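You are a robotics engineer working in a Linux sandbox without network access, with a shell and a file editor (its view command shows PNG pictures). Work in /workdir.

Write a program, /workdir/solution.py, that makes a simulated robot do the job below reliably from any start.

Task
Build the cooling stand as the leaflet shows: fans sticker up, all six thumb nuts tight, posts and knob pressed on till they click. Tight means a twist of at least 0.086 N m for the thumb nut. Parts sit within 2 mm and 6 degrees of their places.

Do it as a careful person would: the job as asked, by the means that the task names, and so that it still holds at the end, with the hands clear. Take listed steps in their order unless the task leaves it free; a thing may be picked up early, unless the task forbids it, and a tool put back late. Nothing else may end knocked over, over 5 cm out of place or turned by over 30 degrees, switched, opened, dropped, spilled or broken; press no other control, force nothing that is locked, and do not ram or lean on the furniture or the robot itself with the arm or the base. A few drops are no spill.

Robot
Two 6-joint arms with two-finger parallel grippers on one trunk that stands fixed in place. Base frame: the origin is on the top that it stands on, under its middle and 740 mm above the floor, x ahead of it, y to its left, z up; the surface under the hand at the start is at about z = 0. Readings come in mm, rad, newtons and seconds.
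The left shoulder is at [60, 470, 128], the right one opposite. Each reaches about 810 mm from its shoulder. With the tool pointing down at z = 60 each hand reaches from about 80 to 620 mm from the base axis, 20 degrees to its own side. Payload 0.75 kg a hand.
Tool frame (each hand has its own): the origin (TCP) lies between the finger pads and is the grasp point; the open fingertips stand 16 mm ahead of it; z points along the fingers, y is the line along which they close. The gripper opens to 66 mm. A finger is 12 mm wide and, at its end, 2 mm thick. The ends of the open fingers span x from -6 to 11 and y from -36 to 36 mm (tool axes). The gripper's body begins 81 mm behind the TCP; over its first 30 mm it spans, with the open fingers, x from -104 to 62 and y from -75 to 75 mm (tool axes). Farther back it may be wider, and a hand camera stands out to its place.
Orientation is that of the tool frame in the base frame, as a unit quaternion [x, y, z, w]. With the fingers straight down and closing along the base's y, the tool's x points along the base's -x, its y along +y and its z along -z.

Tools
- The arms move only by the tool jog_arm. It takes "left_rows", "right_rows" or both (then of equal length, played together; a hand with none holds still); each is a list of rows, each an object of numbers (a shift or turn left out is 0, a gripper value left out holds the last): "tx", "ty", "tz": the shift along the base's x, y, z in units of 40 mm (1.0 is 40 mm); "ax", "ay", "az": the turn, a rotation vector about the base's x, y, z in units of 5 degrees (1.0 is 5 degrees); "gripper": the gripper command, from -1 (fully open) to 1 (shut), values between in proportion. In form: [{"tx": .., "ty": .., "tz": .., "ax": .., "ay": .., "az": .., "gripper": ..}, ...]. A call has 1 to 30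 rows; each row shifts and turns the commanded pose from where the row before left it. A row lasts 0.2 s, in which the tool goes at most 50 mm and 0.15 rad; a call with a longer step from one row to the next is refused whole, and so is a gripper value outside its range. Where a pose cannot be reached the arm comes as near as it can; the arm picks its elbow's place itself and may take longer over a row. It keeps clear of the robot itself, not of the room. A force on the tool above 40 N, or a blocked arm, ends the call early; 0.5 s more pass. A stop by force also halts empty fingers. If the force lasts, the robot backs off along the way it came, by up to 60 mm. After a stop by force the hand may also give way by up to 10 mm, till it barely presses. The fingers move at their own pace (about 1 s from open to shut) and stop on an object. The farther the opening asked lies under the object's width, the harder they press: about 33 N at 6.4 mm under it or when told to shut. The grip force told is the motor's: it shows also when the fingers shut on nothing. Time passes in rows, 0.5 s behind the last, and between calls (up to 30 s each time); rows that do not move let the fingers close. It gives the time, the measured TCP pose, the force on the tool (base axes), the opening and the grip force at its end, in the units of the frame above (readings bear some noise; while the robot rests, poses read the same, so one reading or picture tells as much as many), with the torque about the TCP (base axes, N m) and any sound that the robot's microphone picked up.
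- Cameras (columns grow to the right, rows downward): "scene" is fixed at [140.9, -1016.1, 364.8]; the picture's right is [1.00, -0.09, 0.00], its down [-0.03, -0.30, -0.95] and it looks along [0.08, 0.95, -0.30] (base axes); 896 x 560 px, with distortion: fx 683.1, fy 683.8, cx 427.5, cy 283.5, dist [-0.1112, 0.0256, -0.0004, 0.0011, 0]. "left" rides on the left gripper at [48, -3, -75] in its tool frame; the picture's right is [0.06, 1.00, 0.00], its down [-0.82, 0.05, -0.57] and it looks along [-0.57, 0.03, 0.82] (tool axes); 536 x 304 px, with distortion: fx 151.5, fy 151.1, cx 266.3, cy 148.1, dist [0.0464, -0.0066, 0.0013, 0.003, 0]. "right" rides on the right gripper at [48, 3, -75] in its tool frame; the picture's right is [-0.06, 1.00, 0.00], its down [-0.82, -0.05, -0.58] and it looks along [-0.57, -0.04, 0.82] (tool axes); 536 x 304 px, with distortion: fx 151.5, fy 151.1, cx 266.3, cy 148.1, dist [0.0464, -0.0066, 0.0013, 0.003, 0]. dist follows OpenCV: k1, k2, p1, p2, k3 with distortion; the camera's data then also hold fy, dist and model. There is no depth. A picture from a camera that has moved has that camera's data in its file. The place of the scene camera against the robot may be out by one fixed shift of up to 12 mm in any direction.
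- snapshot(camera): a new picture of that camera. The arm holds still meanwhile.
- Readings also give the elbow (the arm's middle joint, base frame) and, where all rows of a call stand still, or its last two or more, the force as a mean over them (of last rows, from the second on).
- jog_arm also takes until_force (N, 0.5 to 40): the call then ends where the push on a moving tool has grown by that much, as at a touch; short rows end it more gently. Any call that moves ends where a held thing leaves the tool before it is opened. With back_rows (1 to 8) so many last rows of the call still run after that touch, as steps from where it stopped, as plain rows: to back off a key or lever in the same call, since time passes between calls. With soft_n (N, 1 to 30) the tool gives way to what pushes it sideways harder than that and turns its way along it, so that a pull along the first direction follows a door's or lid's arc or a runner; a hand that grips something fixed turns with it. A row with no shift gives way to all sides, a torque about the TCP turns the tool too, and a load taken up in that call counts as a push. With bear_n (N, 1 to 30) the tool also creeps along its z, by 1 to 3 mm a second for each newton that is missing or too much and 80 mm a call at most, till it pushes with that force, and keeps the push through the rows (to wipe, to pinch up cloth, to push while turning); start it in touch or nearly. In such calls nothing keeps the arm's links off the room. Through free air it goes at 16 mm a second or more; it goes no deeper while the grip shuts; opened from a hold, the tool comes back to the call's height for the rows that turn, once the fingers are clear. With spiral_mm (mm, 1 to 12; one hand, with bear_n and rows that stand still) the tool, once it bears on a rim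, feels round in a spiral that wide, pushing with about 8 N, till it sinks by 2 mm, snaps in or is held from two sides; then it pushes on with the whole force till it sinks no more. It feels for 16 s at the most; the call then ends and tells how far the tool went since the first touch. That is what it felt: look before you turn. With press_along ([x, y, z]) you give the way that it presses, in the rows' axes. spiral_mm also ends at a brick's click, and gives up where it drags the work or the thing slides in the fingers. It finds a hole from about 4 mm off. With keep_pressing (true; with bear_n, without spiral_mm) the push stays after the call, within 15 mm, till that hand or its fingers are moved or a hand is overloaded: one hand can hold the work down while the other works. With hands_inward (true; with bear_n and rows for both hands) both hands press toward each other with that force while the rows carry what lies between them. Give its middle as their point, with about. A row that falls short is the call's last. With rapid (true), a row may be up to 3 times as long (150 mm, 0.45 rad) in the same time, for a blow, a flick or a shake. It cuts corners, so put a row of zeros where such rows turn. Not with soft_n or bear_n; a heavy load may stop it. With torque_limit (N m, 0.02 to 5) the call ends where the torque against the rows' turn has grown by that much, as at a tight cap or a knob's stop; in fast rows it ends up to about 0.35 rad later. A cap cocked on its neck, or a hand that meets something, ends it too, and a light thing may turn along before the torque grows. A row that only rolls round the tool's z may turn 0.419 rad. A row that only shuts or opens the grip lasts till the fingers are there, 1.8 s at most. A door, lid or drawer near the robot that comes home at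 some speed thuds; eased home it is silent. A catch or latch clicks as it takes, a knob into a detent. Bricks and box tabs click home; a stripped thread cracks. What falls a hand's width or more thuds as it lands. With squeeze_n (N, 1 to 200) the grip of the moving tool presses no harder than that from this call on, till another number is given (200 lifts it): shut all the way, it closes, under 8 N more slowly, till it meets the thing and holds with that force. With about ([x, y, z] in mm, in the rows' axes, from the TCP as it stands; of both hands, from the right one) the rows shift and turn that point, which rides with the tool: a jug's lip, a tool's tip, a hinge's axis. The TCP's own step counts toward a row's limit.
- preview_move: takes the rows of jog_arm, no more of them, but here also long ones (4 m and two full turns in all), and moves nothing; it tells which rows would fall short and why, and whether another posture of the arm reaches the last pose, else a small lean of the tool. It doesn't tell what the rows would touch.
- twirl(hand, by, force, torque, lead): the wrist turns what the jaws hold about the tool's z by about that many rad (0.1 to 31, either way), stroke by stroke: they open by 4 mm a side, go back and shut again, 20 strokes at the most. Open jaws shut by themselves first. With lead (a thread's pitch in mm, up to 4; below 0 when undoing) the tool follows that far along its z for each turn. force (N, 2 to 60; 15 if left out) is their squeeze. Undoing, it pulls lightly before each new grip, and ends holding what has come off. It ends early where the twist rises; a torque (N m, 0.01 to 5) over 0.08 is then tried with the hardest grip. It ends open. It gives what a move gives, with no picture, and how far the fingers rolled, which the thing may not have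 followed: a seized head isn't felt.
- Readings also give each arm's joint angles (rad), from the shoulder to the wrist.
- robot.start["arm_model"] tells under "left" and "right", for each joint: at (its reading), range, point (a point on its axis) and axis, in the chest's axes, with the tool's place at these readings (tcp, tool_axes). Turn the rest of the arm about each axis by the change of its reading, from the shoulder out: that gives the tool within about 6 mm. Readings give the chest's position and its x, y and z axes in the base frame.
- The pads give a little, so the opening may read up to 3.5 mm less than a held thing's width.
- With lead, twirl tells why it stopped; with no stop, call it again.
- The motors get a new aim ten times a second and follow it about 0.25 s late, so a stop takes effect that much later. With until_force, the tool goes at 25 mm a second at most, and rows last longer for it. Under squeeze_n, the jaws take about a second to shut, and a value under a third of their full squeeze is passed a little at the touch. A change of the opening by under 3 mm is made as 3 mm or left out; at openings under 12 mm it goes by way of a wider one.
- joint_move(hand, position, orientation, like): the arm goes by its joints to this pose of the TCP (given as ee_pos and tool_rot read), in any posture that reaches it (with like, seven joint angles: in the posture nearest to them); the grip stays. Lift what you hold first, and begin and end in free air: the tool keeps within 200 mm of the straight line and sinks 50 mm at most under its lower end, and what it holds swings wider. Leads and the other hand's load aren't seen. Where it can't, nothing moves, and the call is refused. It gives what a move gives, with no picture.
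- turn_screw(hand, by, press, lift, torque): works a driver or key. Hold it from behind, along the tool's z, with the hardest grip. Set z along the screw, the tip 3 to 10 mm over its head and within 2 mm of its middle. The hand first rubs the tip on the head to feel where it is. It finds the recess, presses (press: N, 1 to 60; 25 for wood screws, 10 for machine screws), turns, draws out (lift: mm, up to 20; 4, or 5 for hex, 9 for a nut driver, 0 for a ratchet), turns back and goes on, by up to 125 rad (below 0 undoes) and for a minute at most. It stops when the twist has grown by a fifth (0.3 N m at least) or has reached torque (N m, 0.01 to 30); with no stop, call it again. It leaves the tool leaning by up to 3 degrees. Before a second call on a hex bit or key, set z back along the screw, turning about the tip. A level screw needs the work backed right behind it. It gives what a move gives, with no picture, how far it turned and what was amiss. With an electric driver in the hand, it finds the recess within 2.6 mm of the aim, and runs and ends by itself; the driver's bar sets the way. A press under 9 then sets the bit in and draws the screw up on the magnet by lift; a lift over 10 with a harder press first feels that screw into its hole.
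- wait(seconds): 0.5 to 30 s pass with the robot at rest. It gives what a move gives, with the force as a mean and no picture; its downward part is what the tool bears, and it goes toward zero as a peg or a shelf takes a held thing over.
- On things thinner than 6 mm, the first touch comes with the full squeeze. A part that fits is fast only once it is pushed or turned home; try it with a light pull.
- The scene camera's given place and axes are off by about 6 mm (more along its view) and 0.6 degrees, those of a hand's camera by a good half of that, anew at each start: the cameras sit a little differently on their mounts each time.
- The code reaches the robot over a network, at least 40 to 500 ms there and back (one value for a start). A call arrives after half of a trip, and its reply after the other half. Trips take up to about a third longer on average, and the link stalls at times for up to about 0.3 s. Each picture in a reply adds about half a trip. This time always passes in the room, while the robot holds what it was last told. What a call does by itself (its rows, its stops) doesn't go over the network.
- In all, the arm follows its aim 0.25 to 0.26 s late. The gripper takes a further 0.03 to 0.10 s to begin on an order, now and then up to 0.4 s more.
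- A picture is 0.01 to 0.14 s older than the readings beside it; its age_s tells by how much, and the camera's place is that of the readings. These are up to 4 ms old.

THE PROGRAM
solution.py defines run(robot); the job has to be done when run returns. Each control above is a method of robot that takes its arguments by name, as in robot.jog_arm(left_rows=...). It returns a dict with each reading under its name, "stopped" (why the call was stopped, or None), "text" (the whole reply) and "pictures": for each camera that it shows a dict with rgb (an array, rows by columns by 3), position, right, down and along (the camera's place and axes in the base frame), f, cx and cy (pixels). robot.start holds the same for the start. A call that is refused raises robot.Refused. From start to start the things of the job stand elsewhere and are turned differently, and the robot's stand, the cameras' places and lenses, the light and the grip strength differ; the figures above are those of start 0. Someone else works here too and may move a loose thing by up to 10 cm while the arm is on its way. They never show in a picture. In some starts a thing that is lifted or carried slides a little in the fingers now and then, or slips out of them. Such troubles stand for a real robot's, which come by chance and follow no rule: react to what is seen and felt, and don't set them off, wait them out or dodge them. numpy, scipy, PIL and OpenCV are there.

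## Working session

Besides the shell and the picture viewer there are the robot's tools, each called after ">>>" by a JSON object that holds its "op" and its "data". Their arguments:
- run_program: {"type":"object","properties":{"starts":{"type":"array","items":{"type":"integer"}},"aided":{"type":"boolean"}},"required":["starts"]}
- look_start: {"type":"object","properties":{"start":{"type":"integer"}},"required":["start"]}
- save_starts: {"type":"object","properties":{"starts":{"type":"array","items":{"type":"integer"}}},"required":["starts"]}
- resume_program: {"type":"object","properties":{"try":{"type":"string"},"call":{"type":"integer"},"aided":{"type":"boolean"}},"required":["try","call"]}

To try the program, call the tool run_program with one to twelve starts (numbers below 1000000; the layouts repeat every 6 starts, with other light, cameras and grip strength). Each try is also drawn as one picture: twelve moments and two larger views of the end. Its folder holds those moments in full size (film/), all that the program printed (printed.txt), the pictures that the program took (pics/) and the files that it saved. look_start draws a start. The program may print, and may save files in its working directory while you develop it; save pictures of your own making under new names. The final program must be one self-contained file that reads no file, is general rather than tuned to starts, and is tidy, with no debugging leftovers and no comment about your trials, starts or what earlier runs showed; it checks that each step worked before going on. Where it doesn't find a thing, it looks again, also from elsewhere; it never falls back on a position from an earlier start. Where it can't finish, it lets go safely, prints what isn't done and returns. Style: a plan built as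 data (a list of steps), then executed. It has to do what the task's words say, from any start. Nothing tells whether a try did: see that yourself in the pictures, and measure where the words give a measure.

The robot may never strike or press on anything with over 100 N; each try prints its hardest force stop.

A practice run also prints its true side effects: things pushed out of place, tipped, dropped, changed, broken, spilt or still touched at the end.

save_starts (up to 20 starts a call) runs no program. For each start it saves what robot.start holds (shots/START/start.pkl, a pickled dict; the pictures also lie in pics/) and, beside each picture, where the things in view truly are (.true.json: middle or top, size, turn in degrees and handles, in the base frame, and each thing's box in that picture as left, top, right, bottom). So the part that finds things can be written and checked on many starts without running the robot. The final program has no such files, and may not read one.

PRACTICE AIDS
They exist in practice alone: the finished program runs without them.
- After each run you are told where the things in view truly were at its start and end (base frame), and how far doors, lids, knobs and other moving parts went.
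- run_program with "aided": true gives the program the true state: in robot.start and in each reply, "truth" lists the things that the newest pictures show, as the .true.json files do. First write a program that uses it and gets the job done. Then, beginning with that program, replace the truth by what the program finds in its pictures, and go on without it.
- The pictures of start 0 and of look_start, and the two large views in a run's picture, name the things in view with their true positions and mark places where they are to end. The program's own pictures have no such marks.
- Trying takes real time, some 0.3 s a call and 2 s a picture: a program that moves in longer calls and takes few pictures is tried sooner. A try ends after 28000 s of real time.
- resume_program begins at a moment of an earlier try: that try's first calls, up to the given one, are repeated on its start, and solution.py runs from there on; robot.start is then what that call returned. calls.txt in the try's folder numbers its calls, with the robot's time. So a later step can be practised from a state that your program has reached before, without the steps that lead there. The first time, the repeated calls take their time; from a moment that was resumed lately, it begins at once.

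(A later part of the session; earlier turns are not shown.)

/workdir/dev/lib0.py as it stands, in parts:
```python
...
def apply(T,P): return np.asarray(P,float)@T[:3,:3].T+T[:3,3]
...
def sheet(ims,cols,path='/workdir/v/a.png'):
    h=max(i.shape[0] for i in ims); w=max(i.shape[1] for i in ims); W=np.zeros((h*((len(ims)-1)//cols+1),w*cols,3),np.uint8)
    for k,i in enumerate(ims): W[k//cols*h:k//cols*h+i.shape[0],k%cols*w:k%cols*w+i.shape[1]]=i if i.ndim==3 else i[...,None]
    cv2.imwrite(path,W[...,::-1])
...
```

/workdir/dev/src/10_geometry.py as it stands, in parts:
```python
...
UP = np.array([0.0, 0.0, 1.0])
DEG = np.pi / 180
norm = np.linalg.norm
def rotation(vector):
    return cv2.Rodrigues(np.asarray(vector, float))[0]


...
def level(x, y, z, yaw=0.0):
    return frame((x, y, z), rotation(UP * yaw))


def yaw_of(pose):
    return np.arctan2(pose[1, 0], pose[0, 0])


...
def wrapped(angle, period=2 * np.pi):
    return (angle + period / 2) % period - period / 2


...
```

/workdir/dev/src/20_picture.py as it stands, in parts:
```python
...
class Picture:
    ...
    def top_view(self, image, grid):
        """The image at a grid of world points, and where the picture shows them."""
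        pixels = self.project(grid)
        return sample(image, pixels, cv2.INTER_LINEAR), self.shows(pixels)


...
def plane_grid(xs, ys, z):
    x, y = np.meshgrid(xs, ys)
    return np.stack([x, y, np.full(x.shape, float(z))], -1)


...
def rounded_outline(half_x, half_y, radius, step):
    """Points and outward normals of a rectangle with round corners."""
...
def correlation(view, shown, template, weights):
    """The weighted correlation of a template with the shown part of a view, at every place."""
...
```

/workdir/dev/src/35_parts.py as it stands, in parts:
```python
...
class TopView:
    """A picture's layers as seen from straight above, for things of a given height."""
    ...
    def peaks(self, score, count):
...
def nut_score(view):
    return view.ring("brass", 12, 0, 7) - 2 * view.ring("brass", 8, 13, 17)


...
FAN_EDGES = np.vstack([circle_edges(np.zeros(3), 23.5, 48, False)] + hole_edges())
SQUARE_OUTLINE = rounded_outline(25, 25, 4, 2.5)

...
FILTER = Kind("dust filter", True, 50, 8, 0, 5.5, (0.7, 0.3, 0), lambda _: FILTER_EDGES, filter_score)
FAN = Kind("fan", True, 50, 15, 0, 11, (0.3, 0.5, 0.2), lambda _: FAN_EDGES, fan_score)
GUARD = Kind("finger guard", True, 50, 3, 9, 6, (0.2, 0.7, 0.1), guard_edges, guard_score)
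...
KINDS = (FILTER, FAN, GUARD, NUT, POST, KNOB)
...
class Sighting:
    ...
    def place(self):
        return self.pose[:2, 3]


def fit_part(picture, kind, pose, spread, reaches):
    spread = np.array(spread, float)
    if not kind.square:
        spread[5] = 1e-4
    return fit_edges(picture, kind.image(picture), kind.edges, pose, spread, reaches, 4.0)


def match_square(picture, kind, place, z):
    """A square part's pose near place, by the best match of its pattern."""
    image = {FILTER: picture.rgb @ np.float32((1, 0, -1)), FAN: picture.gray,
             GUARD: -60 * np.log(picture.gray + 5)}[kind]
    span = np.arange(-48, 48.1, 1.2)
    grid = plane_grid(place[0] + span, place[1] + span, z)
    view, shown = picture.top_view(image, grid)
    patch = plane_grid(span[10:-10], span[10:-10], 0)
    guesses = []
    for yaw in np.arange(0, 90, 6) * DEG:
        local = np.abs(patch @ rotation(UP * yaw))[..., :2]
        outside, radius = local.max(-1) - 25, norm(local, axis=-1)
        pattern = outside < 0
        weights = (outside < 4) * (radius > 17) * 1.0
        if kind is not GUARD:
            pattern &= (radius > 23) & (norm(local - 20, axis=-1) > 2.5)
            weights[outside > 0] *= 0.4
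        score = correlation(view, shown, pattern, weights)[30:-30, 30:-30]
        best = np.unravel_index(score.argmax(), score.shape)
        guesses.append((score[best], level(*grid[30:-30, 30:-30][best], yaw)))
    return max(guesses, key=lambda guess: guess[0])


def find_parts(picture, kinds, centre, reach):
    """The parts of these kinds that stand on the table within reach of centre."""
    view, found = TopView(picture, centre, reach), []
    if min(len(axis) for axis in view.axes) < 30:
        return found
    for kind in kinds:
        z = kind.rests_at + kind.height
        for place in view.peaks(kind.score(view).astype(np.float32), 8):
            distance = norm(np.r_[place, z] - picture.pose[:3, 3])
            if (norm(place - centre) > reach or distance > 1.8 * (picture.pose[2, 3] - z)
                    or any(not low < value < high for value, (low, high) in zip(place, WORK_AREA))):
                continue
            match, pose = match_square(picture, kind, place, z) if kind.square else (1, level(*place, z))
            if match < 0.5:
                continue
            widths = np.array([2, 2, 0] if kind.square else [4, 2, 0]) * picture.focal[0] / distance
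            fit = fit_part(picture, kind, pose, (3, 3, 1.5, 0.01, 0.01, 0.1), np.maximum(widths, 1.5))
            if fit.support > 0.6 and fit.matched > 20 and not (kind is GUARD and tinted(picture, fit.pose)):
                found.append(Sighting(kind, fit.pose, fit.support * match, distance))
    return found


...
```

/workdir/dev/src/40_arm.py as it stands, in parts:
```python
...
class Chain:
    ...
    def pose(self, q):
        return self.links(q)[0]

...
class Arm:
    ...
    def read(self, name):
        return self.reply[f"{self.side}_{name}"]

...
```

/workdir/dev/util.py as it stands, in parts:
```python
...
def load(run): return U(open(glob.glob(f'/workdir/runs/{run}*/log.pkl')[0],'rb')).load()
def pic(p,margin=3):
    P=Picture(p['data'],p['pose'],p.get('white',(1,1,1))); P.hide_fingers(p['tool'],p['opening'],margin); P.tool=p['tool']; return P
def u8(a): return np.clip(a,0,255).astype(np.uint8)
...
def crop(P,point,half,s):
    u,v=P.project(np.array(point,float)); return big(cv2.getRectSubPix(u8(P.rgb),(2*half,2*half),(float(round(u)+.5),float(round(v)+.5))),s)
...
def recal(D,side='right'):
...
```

```bash
cd /workdir/dev; cat src/40_arm.py; cat log.py; cat e4.py
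```

```text
# ---------------------------------------------------------------------------- the arms

REAL_JOINTS = [0, 1, 3, 4, 5, 6]
FULL_OPENING = 66.0
TIP = 16.0  # the fingertips stand this far ahead of the tool's origin


class Chain:
    """An arm's nominal kinematics, which its readings follow."""

    def __init__(self, model, chest):
        self.zero = np.array(model["at"])[REAL_JOINTS]
        self.limits = np.array(model["range"])[REAL_JOINTS]
        self.points = np.array(model["point"])[REAL_JOINTS] + chest
        axes = np.array(model["axis"])[REAL_JOINTS]
        self.axes = axes / norm(axes, axis=1)[:, None]
        self.home = frame(np.array(model["tcp"]) + chest,
                          Rotation.from_matrix(np.array(model["tool_axes"]).T).as_matrix())

    def links(self, q):
        """The tool's pose, and each joint's point and axis."""
        pose, points, axes = np.eye(4), [], []
        for point, axis, angle in zip(self.points, self.axes, q - self.zero):
            points.append(apply(pose, point))
            axes.append(pose[:3, :3] @ axis)
            turn = rotation(axis * angle)
            pose = pose @ frame(point - turn @ point, turn)
        return pose @ self.home, np.array(points), np.array(axes)

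    def pose(self, q):
        return self.links(q)[0]

    def jacobian(self, q):
        pose, points, axes = self.links(q)
        return pose, np.r_[np.cross(axes, pose[:3, 3] - points).T, axes.T]

    def shoulder_load(self, q):
        """Roughly the weight's torque on the shoulder (N m), less that at half reach."""
        pose, points, axes = self.links(q)
        masses = np.array([0.4, 0.775, 0.575, 0.6])
        places = np.array([points[1], points[2], points[4], apply(pose, (-10, 0, -80))])
        return np.cross(masses @ (places - points[1]), -9.81e-3 * UP) @ axes[1] - 4.4

    def solve(self, goal, q):
        """The joint angles near q that give this pose, or None."""
        q = np.array(q)
        for _ in range(40):
            pose, jacobian = self.jacobian(q)
            error = np.r_[goal[:3, 3] - pose[:3, 3], rotation_vector(goal[:3, :3] @ pose[:3, :3].T)]
            step = np.linalg.lstsq(jacobian, error, rcond=None)[0]
            size = np.abs(step).max()
            if size < 1e-6:
                return q
            q += step * min(1, 0.4 / size)
        return None


class Calibration:
    """How the true arm differs from its readings, learnt from views of the base.

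    The unknowns are the joints' offsets (6), the shoulder's sag (1), the camera's place on the
    hand (6), the arm's place in the world (6) and the base's x, y and yaw.
    """

    SPREAD = np.r_[0.03, 0.02, 0.02, 0.06, 0.06, 0.06, 0.001, [5] * 3, [0.007] * 3,
                   20, 20, 5, 0.012, 0.012, 0.005]
    VIEW_NOISE = np.diag(np.array([0.25] * 3 + [0.0012] * 3) ** 2)

    def __init__(self, chain, given_eye):
        self.chain, self.given_eye = chain, given_eye
        self.foot = frame(chain.points[0] * (1, 1, 0))
        self.views = []
        self.adopt(np.zeros(22))

    def adopt(self, values):
        self.values = values
        self.eye = self.given_eye @ twist(values[7:13])
        self.mount = self.foot @ twist(values[13:19]) @ inverse(self.foot)

    def error(self, load):
        return self.values[:6] + np.eye(6)[1] * self.values[6] * load

    def tool(self, q, load=None):
        load = self.chain.shoulder_load(q) if load is None else load
        return self.mount @ self.chain.pose(q + self.error(load))

    def solve(self, goal, q):
        true = self.chain.solve(inverse(self.mount) @ goal, q + self.values[:6])
        return None if true is None else true - self.error(self.chain.shoulder_load(true))

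    def add(self, q, picture, fit):
        self.views.append((q, self.chain.shoulder_load(q), inverse(picture.pose) @ fit.pose,
                           np.linalg.inv(fit.information + 1e-6 * np.eye(6)) + self.VIEW_NOISE))

    def update(self, base, base_spread):
        """Fits the unknowns to all views and returns the base's pose."""
        spread = np.r_[self.SPREAD, base_spread]
        whiten = [np.linalg.cholesky(np.linalg.inv(view[3])).T for view in self.views]

        def placed(values):
            return base @ level(values[19], values[20], 0, values[21])

        def misfit(scaled):
            self.adopt(scaled * spread)
            return np.concatenate([
                scale @ untwist(inverse(placed(self.values)) @ self.tool(q, load) @ self.eye @ seen)
                for (q, load, seen, _), scale in zip(self.views, whiten)])

        scaled = np.r_[self.values[:19], 0, 0, 0] / spread
        for turn in range(4):
            miss = misfit(scaled)
            slopes = np.stack([(misfit(scaled + e) - miss) / 1e-5 for e in np.eye(22) * 1e-5], 1)
            weights = 1 / (1 + (miss / 3) ** 2) if turn > 1 else np.ones(len(miss))
            scaled -= np.linalg.solve(slopes.T @ (slopes * weights[:, None]) + np.eye(22),
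                                      slopes.T @ (weights * miss) + scaled)
        self.scatter = np.median(np.abs(misfit(scaled)))
        return placed(self.values)


class Lag:
    """How far each joint's aim must lead it: a bias, and a friction band in the way it moves."""

    def __init__(self, chain):
        self.chain = chain
        self.state = np.c_[[0, -0.002, -0.010, 0, 0, 0], [4, 15.6, 9, 4, 4.5, 3.6] * np.array(1e-3)]
        self.covariance = np.array([np.diag([0.008, 0.002]) ** 2] * 6)

    def lead(self, q, ways):
        lead = self.state[:, 0] + ways * self.state[:, 1]
        lead[1] += self.chain.shoulder_load(q) * (ways[1] * 0.0017 - 0.004)
        return lead

    def learn(self, surprise, ways, travel):
        self.covariance[:, 0, 0] += (0.01 * travel) ** 2 + 0.0005 ** 2
        for joint in np.flatnonzero(ways):
            row, covariance = np.array([1, ways[joint]]), self.covariance[joint]
            gain = covariance @ row / (row @ covariance @ row + 0.0015 ** 2)
            self.state[joint] += gain * np.clip(surprise[joint], -0.03, 0.03)
            covariance -= np.outer(gain, row @ covariance)


class Arm:
    """Moves one arm in the world frame, making up for its soft joints and its false readings."""

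    def __init__(self, robot, side):
        self.robot, self.side = robot, side
        start = robot.start
        self.chain = Chain(start["arm_model"][side], np.array(start["chest position"]))
        self.shoulder = self.chain.points[1]
        self.lag = Lag(self.chain)
        self.aim = self.chain.home
        self.take(start)
        eye = inverse(self.read_pose()) @ self.camera_reading(start["pictures"][side])
        self.calibration = Calibration(self.chain, eye)

    @staticmethod
    def camera_reading(data):
        axes = Rotation.from_matrix(np.c_[data["right"], data["down"], data["along"]])
        return frame(data["position"], axes.as_matrix())

    def read(self, name):
        return self.reply[f"{self.side}_{name}"]

    def read_pose(self):
        return frame(self.read("ee_pos"), Rotation.from_quat(self.read("tool_rot")).as_matrix())

    def take(self, reply):
        self.reply = reply
        joints = np.array(self.read("joint angles"))[REAL_JOINTS]
        finer = self.chain.solve(self.read_pose(), joints)
        self.q = joints if finer is None else finer
        self.opening = self.read("gripper_width")
        return reply

    @property
    def tool(self):
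        return self.calibration.tool(self.q)

    def look(self):
        data = self.robot.snapshot(camera=self.side)["pictures"][self.side]
        q = self.chain.solve(self.camera_reading(data) @ inverse(self.calibration.given_eye), self.q)
        self.q = self.q if q is None else q
        picture = Picture(data, self.tool @ self.calibration.eye)
        picture.hide_fingers(self.tool, self.opening, 3 if len(self.calibration.views) > 5 else 9)
        return picture

    def solve(self, goal, near=None):
        """The joint readings at which the tool truly has this pose, or None if out of reach."""
        q = self.calibration.solve(goal, self.q if near is None else near)
        if q is None or (np.abs(q - self.chain.limits.mean(1))
                         > np.diff(self.chain.limits)[:, 0] / 2 - 0.06).any():
            return None
        wrist = self.chain.links(q)[1]
        stretched = norm(wrist[2] - wrist[1]) + norm(wrist[4] - wrist[2])
        return q if norm(wrist[4] - wrist[1]) < 0.985 * stretched else None

    def send(self, poses, opening=None, **options):
        """Plays poses of the readings' frame as rows."""
        rows = []
        for pose in poses:
            shift = pose[:3, 3] - self.aim[:3, 3]
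            turn = rotation_vector(pose[:3, :3] @ self.aim[:3, :3].T)
            count = int(max(norm(shift) / 49, norm(turn) / 0.147)) + 1
            values = np.r_[shift / 40, turn / (5 * DEG)] / count
            rows += [dict(zip(("tx", "ty", "tz", "ax", "ay", "az"), values.tolist()))
                     for _ in range(count)]
            self.aim = pose
        if opening is not None:
            rows[0]["gripper"] = float(np.clip(1 - 2 * opening / FULL_OPENING, -1, 1))
        for first in range(0, len(rows), 30):
            reply = self.take(self.robot.jog_arm(**{self.side + "_rows": rows[first:first + 30]},
                                                 **options))
            if reply["stopped"]:
                self.resume()
                raise Failed(f"the {self.side} arm stopped: {reply['stopped']}")
        return reply

    def resume(self):
        """Takes up the aim again after the robot has moved it by itself."""
        self.aim = self.chain.pose(self.q + self.lag.lead(self.q, np.zeros(6)))
        self.lag.covariance[:, 0, 0] += 0.008 ** 2

    def follow(self, path, opening=None, free=True):
        """Leads the joints along a path, then rests the aim amid their friction bands."""
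        start, ways, aims = self.q, np.zeros(6), []
        for before, q in zip([start] + path, path):
            ways = np.where(np.abs(q - before) > 2e-4, np.sign(q - before), ways)
            aims.append(q + self.lag.lead(q, ways))
        aims += [aims[-1], aims[-1], path[-1] + self.lag.lead(path[-1], np.zeros(6))]
        self.send([self.chain.pose(aim) for aim in aims], opening)
        if free:
            self.lag.learn(path[-1] - self.q, ways, np.abs(path[-1] - start).max())

    def move(self, *goals, opening=None, step=30.0, free=True):
        """Goes through the poses on straight lines."""
        path, pose, q = [], self.tool, self.q
        for goal in goals:
            shift = goal[:3, 3] - pose[:3, 3]
            turn = rotation_vector(goal[:3, :3] @ pose[:3, :3].T)
            count = int(max(norm(shift) / step, norm(turn) / 0.12)) + 1
            for part in np.arange(1, count + 1) / count:
                q = self.calibration.solve(
                    frame(pose[:3, 3] + part * shift, rotation(part * turn) @ pose[:3, :3]), q)
                if q is None:
                    raise Failed(f"the {self.side} arm cannot reach that far")
                path.append(q)
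            pose = goal
        self.follow(path, opening, free)

    def settle(self, goal, point=(0, 0, TIP), tolerance=0.4, tries=7):
        """Brings a point of the tool exactly over its goal; the wrist makes the last corrections."""
        wanted = self.calibration.solve(goal, self.q)
        if wanted is None:
            raise Failed(f"the {self.side} arm cannot reach that far")
        for turn in range(tries + 1):
            tool = self.tool
            error = apply(goal, point) - apply(tool, point)
            lean = norm(rotation_vector(goal[:3, :3] @ tool[:3, :3].T))
            if turn == tries or (norm(error[:2]) < tolerance and abs(error[2]) < 1 + tolerance
                                 and lean < 0.012 + 0.01 * tolerance):
                return norm(error[:2])
            step = wanted - self.q
            step[np.abs(step) < np.array([3, 3, 3, 0, 0, 3]) * (1e-3 if turn < 2 else 1.5e-3)] = 0
            for _ in range(2):
                here = apply(self.calibration.tool(self.q + step), point)
                slopes = np.stack([(apply(self.calibration.tool(self.q + step + e), point) - here)
                                   for e in np.eye(6)[3:5] * 1e-4], 1) / 1e-4
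                step[3:5] += np.linalg.solve(slopes[:2], (apply(goal, point) - here)[:2])
            step[np.abs(step) < 0.8e-3] = 0
            self.follow([self.q + step])

    def grip(self, opening, **options):
        self.send([self.aim], opening, **options)
        return self.opening




# ---- dev only
import pickle, os, time
np.set_printoptions(precision=2, suppress=True, linewidth=200)
def show(T):
    x = untwist(T); return np.r_[x[:3], np.degrees(x[3:])]
class Logged:
    def __init__(s, robot):
        s._r = robot; s.start = robot.start; s.Refused = robot.Refused; s.log = []; s.n = 0; s.tag = None; s.truth = robot.start.get('truth')
    def __getattr__(s, name):
        if name.startswith('__'): raise AttributeError(name)
        f = getattr(s._r, name)
        def call(**k):
            r = f(**k); s.n += 1
            if 'truth' in r: s.truth = r['truth']
            s.log.append(dict(n=s.n, name=name, k=k, tag=s.tag, r={a: b for a, b in r.items() if a != 'pictures'}))
            return r
        return call
PICS = []
_look = Arm.look
def look(s):
    _snap = s.robot.snapshot; got = {}
    class R:
        def snapshot(_, **k):
            got['r'] = _snap(**k); return got['r']
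    keep = s.robot; s.robot = R()
    try: p = _look(s)
    finally: s.robot = keep
    d = dict(got['r']['pictures'][s.side]); d['rgb'] = np.asarray(d['rgb'], np.uint8)
    PICS.append(dict(n=keep.n, tag=keep.tag, data=d, pose=p.pose.copy(), tool=s.tool, q=s.q.copy(), opening=s.opening, side=s.side, truth=got['r'].get('truth')))
    return p
Arm.look = look
def save(robot, **extra):
    pickle.dump(dict(log=robot.log, pics=PICS, start=robot.start, **extra), open('log.pkl', 'wb'))
def viewing(target, distance, yaw, pitch=0.0, roll=0.0):
    """The tool pose whose camera has the target in the clear upper half of its picture."""
    pose = pointing_down((0, 0, 0), yaw, pitch, roll)
    return frame(np.array(target) - apply(pose, (48 - 0.26 * distance, 0, -75 + 0.966 * distance)), pose[:3, :3])
CAL = [(0,10,250,0,-8,0),(0,10,230,35,0,8),(40,10,200,60,-10,-10),(-60,10,190,20,18,0),(-70,10,190,-25,0,18),(0,10,200,-55,-5,0),(70,10,190,-25,15,-15),(80,10,180,15,-22,-5),(0,10,175,0,5,22),(-20,10,175,10,-25,0),(0,10,175,0,20,-15),(0,10,260,10,10,0)]
def run(robot):
    robot=Logged(robot); ex={}
    try:
        L,R=Arm(robot,'left'),Arm(robot,'right')
        print('can read',os.path.exists('/workdir/NOTES.md'),os.getcwd())
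        L.move(pointing_down((330,400,270),0))
        R.move(raised(R.tool,max(0,240-R.tool[2,3])),viewing((260,-220,28),300,0,-8*DEG))
        p=R.look(); t=time.process_time(); f=search_base(p); print('search',f.support,f.matched,show(f.pose),time.process_time()-t)
        base=level(*f.pose[:2,3],PLATE_Z,yaw_of(f.pose)); R.calibration.add(R.q,p,f); base=R.calibration.update(base,(100,100,1))
        for k,(x,y,d,yaw,pi,ro) in enumerate(CAL):
            robot.tag=('cal',k); R.move(viewing(apply(base,(x,y,0)),d,yaw_of(base)+(90+yaw)*DEG,pi*DEG,ro*DEG)); p=R.look()
            f=fit_edges(p,p.gray,base_edges,base,[15,15,15,.08,.08,.08],(7,5,3,2,1.5))
            if f.support<.6: f=search_base(p); print('  searched')
            d=show(inverse(base)@f.pose)
            if f.support>.6: R.calibration.add(R.q,p,f); base=R.calibration.update(base,(100,100,1))
            print(k,round(f.support,2),round(f.matched),d,round(R.calibration.scatter,2),round(R.tool[2,3]))
        v=R.calibration.values; print('dq',np.degrees(v[:6]),v[6]*1e3,'eye',v[7:10],np.degrees(v[10:13]),'mount',v[13:16],np.degrees(v[16:19]))
        ex.update(base=base,values=v,views=R.calibration.views,eye=R.calibration.eye)
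        for k,(r,az,pi) in enumerate([(190,55,-10),(190,-25,-10),(380,-5,0),(380,62,0),(580,45,15),(580,75,15)]):
            robot.tag=('survey',k); T=viewing(R.shoulder*(1,1,0)+r*heading(az*DEG),320,az*DEG,pi*DEG); R.move(T); R.look(); print('survey',(R.tool-T)[:3,3],R.solve(T) is not None)
        tr=robot.start['truth']; b=[t for t in tr if 'base' in t['name']][0]; W=base@inverse(level(*b['centre'][:2],PLATE_Z,b['yaw']*DEG)); ex['W']=W
        seen={}
        for t in tr:
            if 'base' in t['name'] or seen.setdefault(t['name'],0)>=2: continue
            c=apply(W,t['centre']); yaw=t['yaw']*DEG+yaw_of(W); az=np.arctan2(*(c-R.shoulder)[1::-1])
            yaw=az if 'nut' in t['name'] else az+wrapped(yaw-az,np.pi/2)
            T=pointing_down((c[0],c[1],t['foot_top_z'][1]+16+40),yaw)
            if R.solve(raised(T,60)) is None or norm(c[:2])<190 or c[0]>425: continue
            seen[t['name']]+=1; robot.tag=('close',t['name'],c,t['yaw']*DEG+yaw_of(W))
            R.move(raised(R.tool,130-R.tool[2,3]),raised(T,130-T[2,3]),T); e0=(R.tool-T)[:3,3]; n=robot.n; e=R.settle(T); R.look(); print(t['name'],e0,round(e,2),robot.n-n)
        R.move(raised(R.tool,130-R.tool[2,3]),pointing_down(apply(base,(0,-10,70)),yaw_of(base)+90*DEG))
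        for o in (66,50,35,20,10,0):
            robot.tag=('open',o); print(o,R.grip(o),end='; '); R.look()
        R.grip(66)
        print(robot.preview_move(right_rows=[dict(tx=-4.,ty=5.,tz=-2.)]))
    finally: save(robot,**ex)
```

```bash
cd /workdir/dev; cat util.py; cat a27.py; cat e5.py; ls ../runs/008_start20 ../runs/009_start20; cat ../shots/0/pics/000_scene.true.json | head -c 2500; ls ../shots/0/pics
```

```text
import sys,pickle,glob,importlib,types,json
import numpy as np,cv2
np.set_printoptions(precision=2,suppress=True,linewidth=220)
S=types.ModuleType('S'); sys.modules['S']=S
exec(compile(''.join(open(f).read() for f in sorted(glob.glob('/workdir/dev/src/*.py'))),'S','exec'),S.__dict__)
globals().update({k:v for k,v in S.__dict__.items() if not k.startswith('__')})
from lib0 import sheet,plot
np.set_printoptions(precision=2,suppress=True,linewidth=220)
def show(T):
    x=untwist(T); return np.r_[x[:3],np.degrees(x[3:])]
class U(pickle.Unpickler):
    def find_class(s,m,n):
        return getattr(S,n) if hasattr(S,n) and not m.startswith(('numpy','builtins','scipy')) else super().find_class(m,n)
def load(run): return U(open(glob.glob(f'/workdir/runs/{run}*/log.pkl')[0],'rb')).load()
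def pic(p,margin=3):
    P=Picture(p['data'],p['pose'],p.get('white',(1,1,1))); P.hide_fingers(p['tool'],p['opening'],margin); P.tool=p['tool']; return P
def u8(a): return np.clip(a,0,255).astype(np.uint8)
def big(a,s): return cv2.resize(u8(a),None,fx=s,fy=s,interpolation=cv2.INTER_CUBIC)
def crop(P,point,half,s):
    u,v=P.project(np.array(point,float)); return big(cv2.getRectSubPix(u8(P.rgb),(2*half,2*half),(float(round(u)+.5),float(round(v)+.5))),s)
def rowpose(T,row):
    g=lambda k:row.get(k,0)
    return frame(T[:3,3]+40*np.array([g('tx'),g('ty'),g('tz')]),rotation(5*DEG*np.array([g('ax'),g('ay'),g('az')]))@T[:3,:3])
def recal(D,side='right'):
    class Rb: start=D['start']
    a=Arm(Rb,side); a.calibration.adopt(D['values'])
    for p in D['pics']:
        if p['side']==side: p['tool']=a.calibration.tool(p['q']); p['pose']=p['tool']@a.calibration.eye
    if 'white' not in D['pics'][0]:
        w=[]
        for p in D['pics'][:13]:
            P=pic(p); uv=P.project(apply(D['base'],[(x,-25,0) for x in (-40,-20,0,20,40)])); w+=list(sample(P.rgb,uv[:,None])[:,0][P.shows(uv)])
        w=np.array(w); w=np.median(w/w.mean(1)[:,None],0)
        for p in D['pics']: p['white']=w
    return a
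from util import *
import time
for s in range(20,26):
    D=load(f'008_start{s}'); recal(D); Wi=inverse(D['W']); A={}; t=time.time()
    for i,p in enumerate(D['pics'][:19]):
        P=pic(p)
        for f in find_parts(P,KINDS,P.pose[:2,3],400):
            T=Wi@f.pose; b=apply(inverse(D['base']),f.pose[:3,3])
            if abs(b[0])<145 and abs(b[1])<70: continue
            for k in A:
                if k[0]==f.kind.name and norm(np.array(k[1:])-T[:2,3])<12: break
            else: k=(f.kind.name,*T[:2,3].round())
            A.setdefault(k,[]).append((*T[:3,3],yaw_of(T),f.support,f.distance))
    o=f'{s} {(time.time()-t)/19:.2f}s '
    for kind in (FILTER,FAN,GUARD):
        o+='\n  '+kind.name+': '
        for k,v in A.items():
            if k[0]==kind.name:
                v=np.array(v); c=v[v[:,5].argmin()]; tr=[t for t in D['start']['truth'] if kind.name in t['name'] and norm(c[:2]-t['centre'][:2])<10]
                o+=(f"ok({norm(c[:2]-tr[0]['centre'][:2]):.1f}"+(f",{np.degrees(wrapped(c[3]-tr[0]['yaw']*DEG,np.pi/2)):.0f}" if kind.square else '')+')' if tr else f"[{c[0]:.0f},{c[1]:.0f} z{c[2]:.0f}]")+f"x{len(v)} {v[:,4].max():.2f}; "
    print(o)
def run(robot):
    robot=Logged(robot); ex={}
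    try:
        L,R=Arm(robot,'left'),Arm(robot,'right')
        L.move(pointing_down((330,400,270),0))
        R.move(pointing_down((350,-300,200)),pointing_down((400,-150,120)))
        robot.tag='pitch'
        for k in range(45): R.send([R.aim@twist([0,0,0,0,.002,0])])
        robot.tag='zero'
        for k in range(6): R.send([R.aim])
        robot.tag='back'
        for k in range(30): R.send([R.aim@twist([0,0,0,0,-.002,0])])
        q=R.chain.solve(R.aim,R.q); robot.tag='j4'
        for k in range(40): q=q+np.eye(6)[4]*.002; R.send([R.chain.pose(q)])
        robot.tag='jm'
        for k in range(6):
            T=pointing_down((400-10*k,-150,120+8*(-1)**k),0,.02*k); r=robot.joint_move(hand='right',position=T[:3,3].tolist(),orientation=Rotation.from_matrix(T[:3,:3]).as_quat().tolist(),like=R.read('joint angles')); t0=R.reply['t']; R.take(r); R.aim=T
            a=R.q.copy(); R.send([T]); print(k,round(r['t']-t0,1),(R.chain.solve(T,R.q)-a)*1e3,(R.q-a)*1e3)
    finally: save(robot,**ex)
../runs/008_start20:
calls.txt
film
film.png
log.pkl
pics
printed.txt
solution.py

../runs/009_start20:
calls.txt
film
film.png
log.pkl
pics
printed.txt
solution.py
{"time_s": 0.0, "things": [{"name": "cooling stand base", "centre": [274.0, -206.0, 31.0], "size": [290.0, 140.0, 62.0], "yaw": -85.0, "tilt": 0, "foot_top_z": [0.0, 62.0], "box": [405, 296, 563, 419]}, {"name": "dust filter", "centre": [198.0, 60.0, 4.0], "size": [50.0, 50.0, 8.0], "yaw": -81.0, "tilt": 0, "foot_top_z": [0.0, 8.0], "box": [386, 290, 421, 305]}, {"name": "white fan", "centre": [104.0, -21.0, 8.0], "size": [50.0, 50.0, 15.0], "yaw": -71.0, "tilt": 0, "foot_top_z": [0.0, 15.0], "box": [327, 302, 366, 327]}, {"name": "finger guard", "centre": [268.0, -420.0, 11.0], "size": [50.0, 50.0, 3.0], "yaw": -84.0, "tilt":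 0, "foot_top_z": [9.0, 12.0], "box": [470, 427, 530, 459]}, {"name": "dust filter", "centre": [309.0, 107.0, 4.0], "size": [50.0, 50.0, 8.0], "yaw": -69.0, "tilt": 0, "foot_top_z": [0.0, 8.0], "box": [447, 279, 484, 294]}, {"name": "white fan", "centre": [280.0, 4.0, 8.0], "size": [50.0, 50.0, 15.0], "yaw": -89.0, "tilt": 0, "foot_top_z": [0.0, 15.0], "box": [439, 295, 474, 308]}, {"name": "finger guard", "centre": [349.0, -411.0, 11.0], "size": [50.0, 50.0, 3.0], "yaw": -84.0, "tilt": 0, "foot_top_z": [9.0, 12.0], "box": [545, 418, 606, 450]}, {"name": "dust filter", "centre": [406.0, 96.0, 4.0], "size": [50.0, 50.0, 8.0], "yaw": -80.0, "tilt": 0, "foot_top_z": [0.0, 8.0], "box": [503, 280, 540, 294]}, {"name": "white fan", "centre": [421.0, -31.0, 8.0], "size": [50.0, 50.0, 15.0], "yaw": -92.0, "tilt": 0, "foot_top_z": [0.0, 15.0], "box": [530, 300, 568, 320]}, {"name": "finger guard", "centre": [431.0, -402.0, 11.0], "size": [50.0, 50.0, 3.0], "yaw": -84.0, "tilt": 0, "foot_top_z": [9.0, 12.0], "box": [615, 410, 679, 440]}, {"name": "thumb nut", "centre": [419.0, -179.0, 6.0], "size": [15.0, 14.0, 12.0], "yaw": 127.0, "tilt": 0, "foot_top_z": [0.0, 12.0], "box": [569, 341, 581, 353]}, {"name": "thumb nut", "centre": [399.0, -93.0, 6.0], "size": [15.0, 14.0, 12.0], "yaw": 96.0, "tilt": 0, "foot_top_z": [0.0, 12.0], "box": [540, 320, 550, 330]}, {"name": "thumb nut", "centre": [384.0, -168.0, 6.0], "size": [15.0, 14.0, 12.0], "yaw": 99.0, "tilt": 0, "foot_top_z": [0.0, 12.0], "box": [543, 339, 554, 351]}, {"name": "thumb nut", "centre": [405.0, -246.0, 6.0], "size": [15.0, 14.0, 12.0], "yaw": 80.0, "tilt": 0, "foot_top_z": [0.0, 12.0], "box": [574, 362, 586, 374]}, {"name": "thumb nut", "centre": [447.0, -247.0, 6.0], "size": [15.0, 14.0, 12.0], "yaw": 80.0, "tilt": 0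, "foot_top_z": [0.0, 12.0], "box": [605, 360, 617, 373]}, {"name"000_left.json
000_left.png
000_left.true.json
000_right.json
000_right.png
000_right.true.json
000_scene.json
000_scene.png
000_scene.true.json
```

View /workdir/start0/pics/000_scene.png

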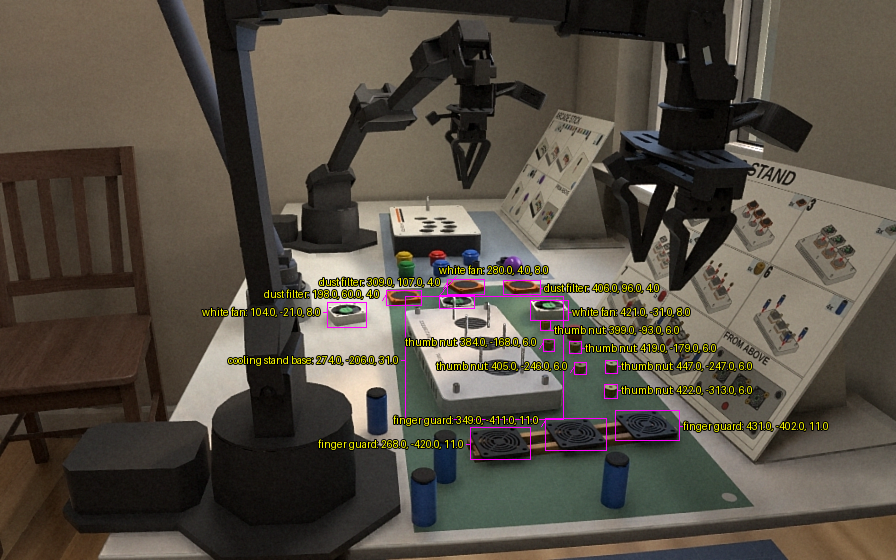

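```bash
cd /workdir/dev; cat > a30.py <<'E'
from util import *
ims=[]
for s in range(20,26):
    D=load(f'008_start{s}'); recal(D)
    for p in D['pics']:
        if p['tag'] and p['tag'][0]=='close' and 'guard' in p['tag'][1]:
            P=pic(p); c=p['tag'][2]; sp=np.arange(-40,40,.4)
            v,sh=P.top_view(P.rgb,plane_grid(c[0]+sp,c[1]+sp,12)); ims.append(u8(v*1.6)); break
    g=[t for t in D['start']['truth'] if 'guard' in t['name']]
    if not g: continue
    c=apply(D['W'],g[0]['centre'])
    best=min(D['pics'][13:19],key=lambda p:norm(p['pose'][:2,3]-c[:2]))
    P=pic(best); v,sh=P.top_view(P.rgb,plane_grid(c[0]+sp,c[1]+sp,12)); ims.append(u8(v*1.6))
sheet(ims,6)
for s in range(20,26):
    D=load(f'008_start{s}')
    for l in D['log']:
        if 'out of reach' in l['r'].get('text',''): print(s,l['n'],l['r']['text'][:260]); break
E
python a30.py; cat lib0.py | grep -n "def sheet" -A12
```

```text
21 40 t: 61.0
left_ee_pos: [330.5, 399.0, 272.8]
left_tool_rot: [0.0, 1.0, -0.001, 0.005]
left_wrist_force: [1.0, -0.6, 0.1]
left_moment: [-0.05, -0.01, 0.0]
left_gripper_width: 66.0
left_grip_force: 0.0
left_joint angles: [0.258, -0.26, 0.0, 1.7, 0.0, 1.691, 0.257]
84:def sheet(ims,cols,path='/workdir/v/a.png'):
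85-    h=max(i.shape[0] for i in ims); w=max(i.shape[1] for i in ims); W=np.zeros((h*((len(ims)-1)//cols+1),w*cols,3),np.uint8)
86-    for k,i in enumerate(ims): W[k//cols*h:k//cols*h+i.shape[0],k%cols*w:k%cols*w+i.shape[1]]=i if i.ndim==3 else i[...,None]
87-    cv2.imwrite(path,W[...,::-1])
88-def plot(series,w=600,h=300,title=''):
89-    im=np.full((h,w,3),255,np.uint8); A=np.vstack([np.c_[s[0],s[1]] for s in series]); lo=A.min(0); hi=A.max(0)+1e-9
90-    f=lambda x,y:(int(40+(x-lo[0])/(hi[0]-lo[0])*(w-50)),int(h-20-(y-lo[1])/(hi[1]-lo[1])*(h-40)))
91-    cols=[(220,0,0),(0,140,0),(0,0,220),(200,120,0),(150,0,150),(0,150,150)]
92-    if lo[1]<0<hi[1]: cv2.line(im,f(lo[0],0),f(hi[0],0),(200,200,200))
93-    for k,s in enumerate(series):
94-        P=[f(x,y) for x,y in zip(s[0],s[1])]
95-        for i,p in enumerate(P):
96-            cv2.circle(im,p,2,cols[k%6],-1)
```

View /workdir/v/a.png

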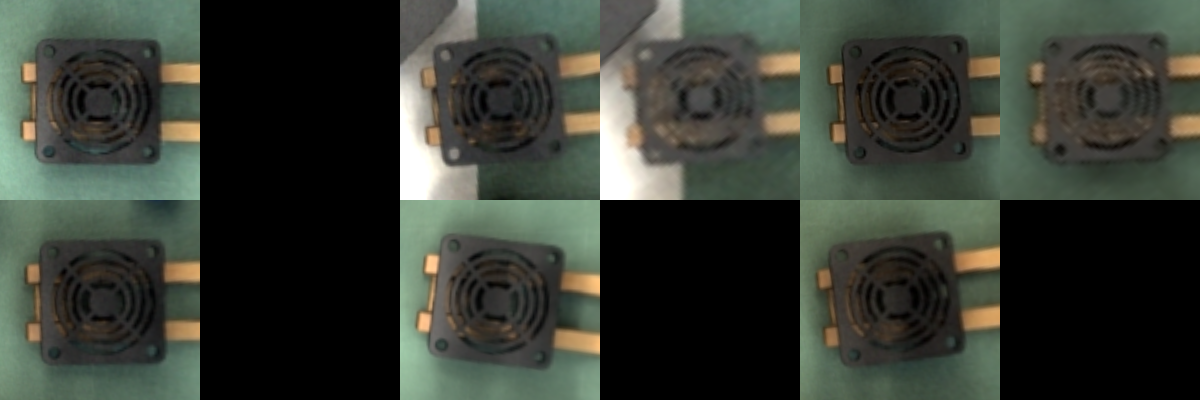

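```bash
cd /workdir/dev; python - <<'E'
import re
p='src/35_parts.py'; s=open(p).read()
old=s[s.index('def match_square'):s.index('def find_parts')]
new='''def match_square(picture, kind, place, z):
    """A square part's pose near place, by the best match of its pattern."""
    image = {FILTER: picture.rgb @ np.float32((1, 0, -1)), FAN: picture.gray,
             GUARD: -60 * np.log(picture.gray + 5)}[kind]
    span = np.arange(-48, 48.1, 1.0)
    grid = plane_grid(place[0] + span, place[1] + span, z)
    view, shown = picture.top_view(image, grid)
    patch = plane_grid(span[12:-12], span[12:-12], 0)
    radius, slots = norm(patch, axis=-1), 0
    if kind is GUARD:
        slots = 0.5 * correlation(4 * picture.top_view(-picture.rgb[..., 2], grid)[0], shown,
                                  np.cos((radius - 7.6) * 2 * np.pi / 4.15), (radius > 4) & (radius < 22))
    guesses = []
    for yaw in np.arange(0, 90, 6) * DEG:
        local = np.abs(patch @ rotation(UP * yaw))[..., :2]
        outside = local.max(-1) - 25
        pattern = outside < 0
        weights = (outside < 4) * (radius > 17) * 1.0
        if kind is not GUARD:
            pattern &= (radius > 23) & (norm(local - 20, axis=-1) > 2.5)
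            weights[outside > 0] *= 0.4
        score = (correlation(view, shown, pattern, weights) + slots)[36:-36, 36:-36]
        best = np.unravel_index(score.argmax(), score.shape)
        guesses.append((score[best], level(*grid[36:-36, 36:-36][best], yaw)))
    return max(guesses, key=lambda guess: guess[0])


'''
s=s.replace(old,new).replace('if match < 0.5:','if match < (0.5 if kind is GUARD else 0.35):').replace('fit.support * match, distance','fit.support * min(match, 1), distance').replace("SQUARE_OUTLINE = rounded_outline(25, 25, 4, 2.5)","SQUARE_OUTLINE = rounded_outline(25, 25, 4.5, 2.5)")
open(p,'w').write(s)
E
python a27.py; cat > a31.py <<'E'
from util import *
for s in range(20,26):
    D=load(f'008_start{s}'); recal(D); o=f'{s} '
    for p in D['pics']:
        if p['tag'] and p['tag'][0]=='close':
            kind=[k for k in KINDS if k.name in p['tag'][1]]
            if not kind: continue
            kind=kind[0]; c=p['tag'][2]; P=pic(p); F=find_parts(P,[kind],c[:2],30)
            o+=kind.name[-5:]+' '+(','.join(f"{(f.pose[:2,3]-c[:2]).round(1)} z{f.pose[2,3]:.1f} s{f.support:.2f}"+(f" y{np.degrees(wrapped(yaw_of(f.pose)-p['tag'][3],np.pi/2)):.1f}" if kind.square else '') for f in F))+'; '
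    print(o)
    for l in D['log']:
        t=l['r'].get('text','')
        if 'out of reach' in t: i=t.index('out of reach'); print('   ',l['n'],repr(t[max(0,i-120):i+220])); break
E
python a31.py
```

```text
20 1.49s 
  dust filter: ok(0.9,-1)x4 0.63; ok(0.5,-1)x6 0.63; ok(1.7,-0)x3 0.62; 
  fan: ok(2.8,0)x9 0.78; ok(1.1,-2)x3 0.68; ok(0.9,-0)x5 0.75; 
  finger guard: ok(1.1,-0)x6 0.71; ok(0.3,-0)x5 0.66; ok(1.3,-0)x4 0.62; 
21 1.47s 
  dust filter: ok(1.6,-0)x6 0.66; ok(1.6,-1)x2 0.68; ok(2.5,-1)x3 0.51; 
  fan: ok(1.5,0)x10 0.81; ok(2.5,0)x6 0.79; ok(2.3,-0)x3 0.66; 
  finger guard: ok(5.2,0)x8 0.69; ok(8.4,3)x2 0.41; 
22 1.64s 
  dust filter: ok(3.1,0)x3 0.69; ok(2.3,-0)x6 0.72; ok(4.2,1)x3 0.62; 
  fan: ok(1.6,1)x9 0.86; ok(1.9,0)x5 0.84; ok(2.2,0)x4 0.85; 
  finger guard: ok(2.7,0)x4 0.64; ok(2.3,1)x6 0.61; ok(2.8,1)x1 0.49; 
23 1.49s 
  dust filter: ok(1.7,0)x4 0.65; ok(1.2,0)x4 0.68; ok(1.3,1)x1 0.35; 
  fan: ok(2.4,1)x8 0.78; ok(1.7,0)x6 0.71; ok(2.6,0)x5 0.77; 
  finger guard: ok(1.6,1)x7 0.66; ok(1.8,0)x5 0.82; ok(1.3,-0)x1 0.52; 
24 1.45s 
  dust filter: ok(2.0,-0)x7 0.70; ok(2.5,-1)x7 0.66; ok(1.8,-1)x3 0.46; 
  fan: ok(1.5,1)x10 0.78; ok(3.0,0)x6 0.76; ok(2.5,-0)x2 0.66; 
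  finger guard: ok(2.2,-0)x4 0.71; ok(1.1,-1)x6 0.66; ok(1.7,-0)x4 0.50; 
25 1.55s 
  dust filter: ok(1.9,-1)x6 0.68; ok(2.3,-0)x6 0.63; ok(2.1,-0)x2 0.64; 
  fan: ok(0.8,0)x11 0.78; ok(2.7,-1)x7 0.75; ok(1.8,-1)x5 0.77; 
  finger guard: ok(2.1,-1)x6 0.64; ok(2.2,-1)x4 0.81; 
20 guard [-0.7  0.5] z12.2 s0.82 y-0.4; fan [-0.2  0.2] z12.1 s0.75 y-0.1; guard [-0.7  0.5] z11.6 s0.69 y-0.6; b nut [-0.7 -0.7] z11.5 s0.67; b nut [0.3 0.4] z10.2 s0.63; 
21 guard [ 0.1 -0.2] z11.7 s0.69 y0.6; fan [-4.  2.] z12.1 s0.71 y-0.3; guard [0.6 0.4] z12.5 s0.75 y0.7; b nut ; b nut ; 
    40 " 0.1\nright_joint angles: [0.585, -0.634, 0.0, 2.564, 0.002, 1.255, 0.63]\nright_elbow: [-48.1, -542.1, 404.9]\nright hand out of reach, approached as far as the arm can: row 18 (row 18: the arm would meet the robot's body; short by 8.0 mm and 0.0 rad)\nright joints allow a turn about the tool's z of: [0.0, -1.222]\nchest position: [0.1, -0.0,"
22 guard [ 2.5 -0.1] z13.0 s0.74 y0.8; fan [-1.8  0.3] z12.0 s0.83 y0.8; guard [2.6 0.1] z12.4 s0.94 y0.7; b nut [0.4 1.7] z10.7 s0.76; b nut [-0.1  0.7] z10.5 s0.76; 
23 guard [1.2 0.7] z11.9 s0.95 y0.1; fan ; guard [1.1 1.2] z11.3 s0.80 y0.2; b nut ; b nut [-1.   0.9] z11.1 s0.66; 
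24 ilter [1.2 0.7] z6.5 s0.68 y0.2; guard [-1.4  0.5] z11.9 s0.78 y-0.2; fan [0.7 0.5] z12.5 s0.68 y0.1; guard [-1.2 -0. ] z11.7 s0.69 y-0.5; b nut ; b nut ; 
25 guard [-1.3 -0.5] z11.9 s0.77 y-0.7; fan [-0.1 -0.2] z12.0 s0.72 y-0.4; guard [-1.7 -0.8] z11.7 s0.81 y-0.9; b nut ; b nut ; 
```

```bash
cd /workdir/dev; cat > a32.py <<'E'
from util import *
ims=[]
for s in range(20,26):
    D=load(f'008_start{s}'); recal(D)
    for name in ('nut','fan'):
      for p in D['pics']:
        if p['tag'] and p['tag'][0]=='close' and name in p['tag'][1]:
            P=pic(p); c=p['tag'][2]
            ims.append(crop(P,(c[0],c[1],8),20 if name=='nut' else 40,6 if name=='nut' else 3))
            if name=='nut':
                V=TopView(P,c[:2],30); sc=nut_score(V); pk=V.peaks(sc.astype(np.float32),3)
                f=fit_part(P,NUT,level(c[0],c[1],12),(3,3,1.5,.01,.01,.1),(4,2,1.5))
                print(s,sc.max().round(2),[ (k-c[:2]).round(1) for k in pk],f.support.round(2),f.matched)
            else: break
sheet(ims,6)
E
python a32.py
```

```text
20 0.94 [array([-1.5, -1.5]), array([ 15. , -61.5]), array([ 42. , -19.5])] 0.59 41.0
20 0.98 [array([25.5, 40.5]), array([0., 0.]), array([ 42. , -46.5])] 0.66 46.0
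21 0.95 [array([-4.5, -1.5])] 0.23 16.0
21 0.95 [array([52.5, 46.5]), array([  4.5, -46.5]), array([-1.5,  0. ])] 0.49 34.0
22 0.94 [array([-45. ,  16.5]), array([-10.5, -58.5]), array([0. , 1.5])] 0.76 53.0
22 0.92 [array([0., 0.]), array([  1.5, -63. ]), array([ 45., -75.])] 0.76 53.0
23 0.94 [array([-1.5,  0. ])] 0.49 34.0
23 0.97 [array([22.5, 73.5]), array([-1.5, -0. ])] 0.66 46.0
24 0.98 [array([-34.5,   9. ]), array([0., 0.]), array([-12., -75.])] 0.5 35.0
24 0.97 [array([-13.5, -75. ]), array([ 0. , -1.5])] 0.49 34.0
25 0.96 [array([ 0. , -1.5])] 0.44 31.0
25 0.94 [array([-1.5, -1.5]), array([ 64.5, -75. ])] 0.53 37.0
```

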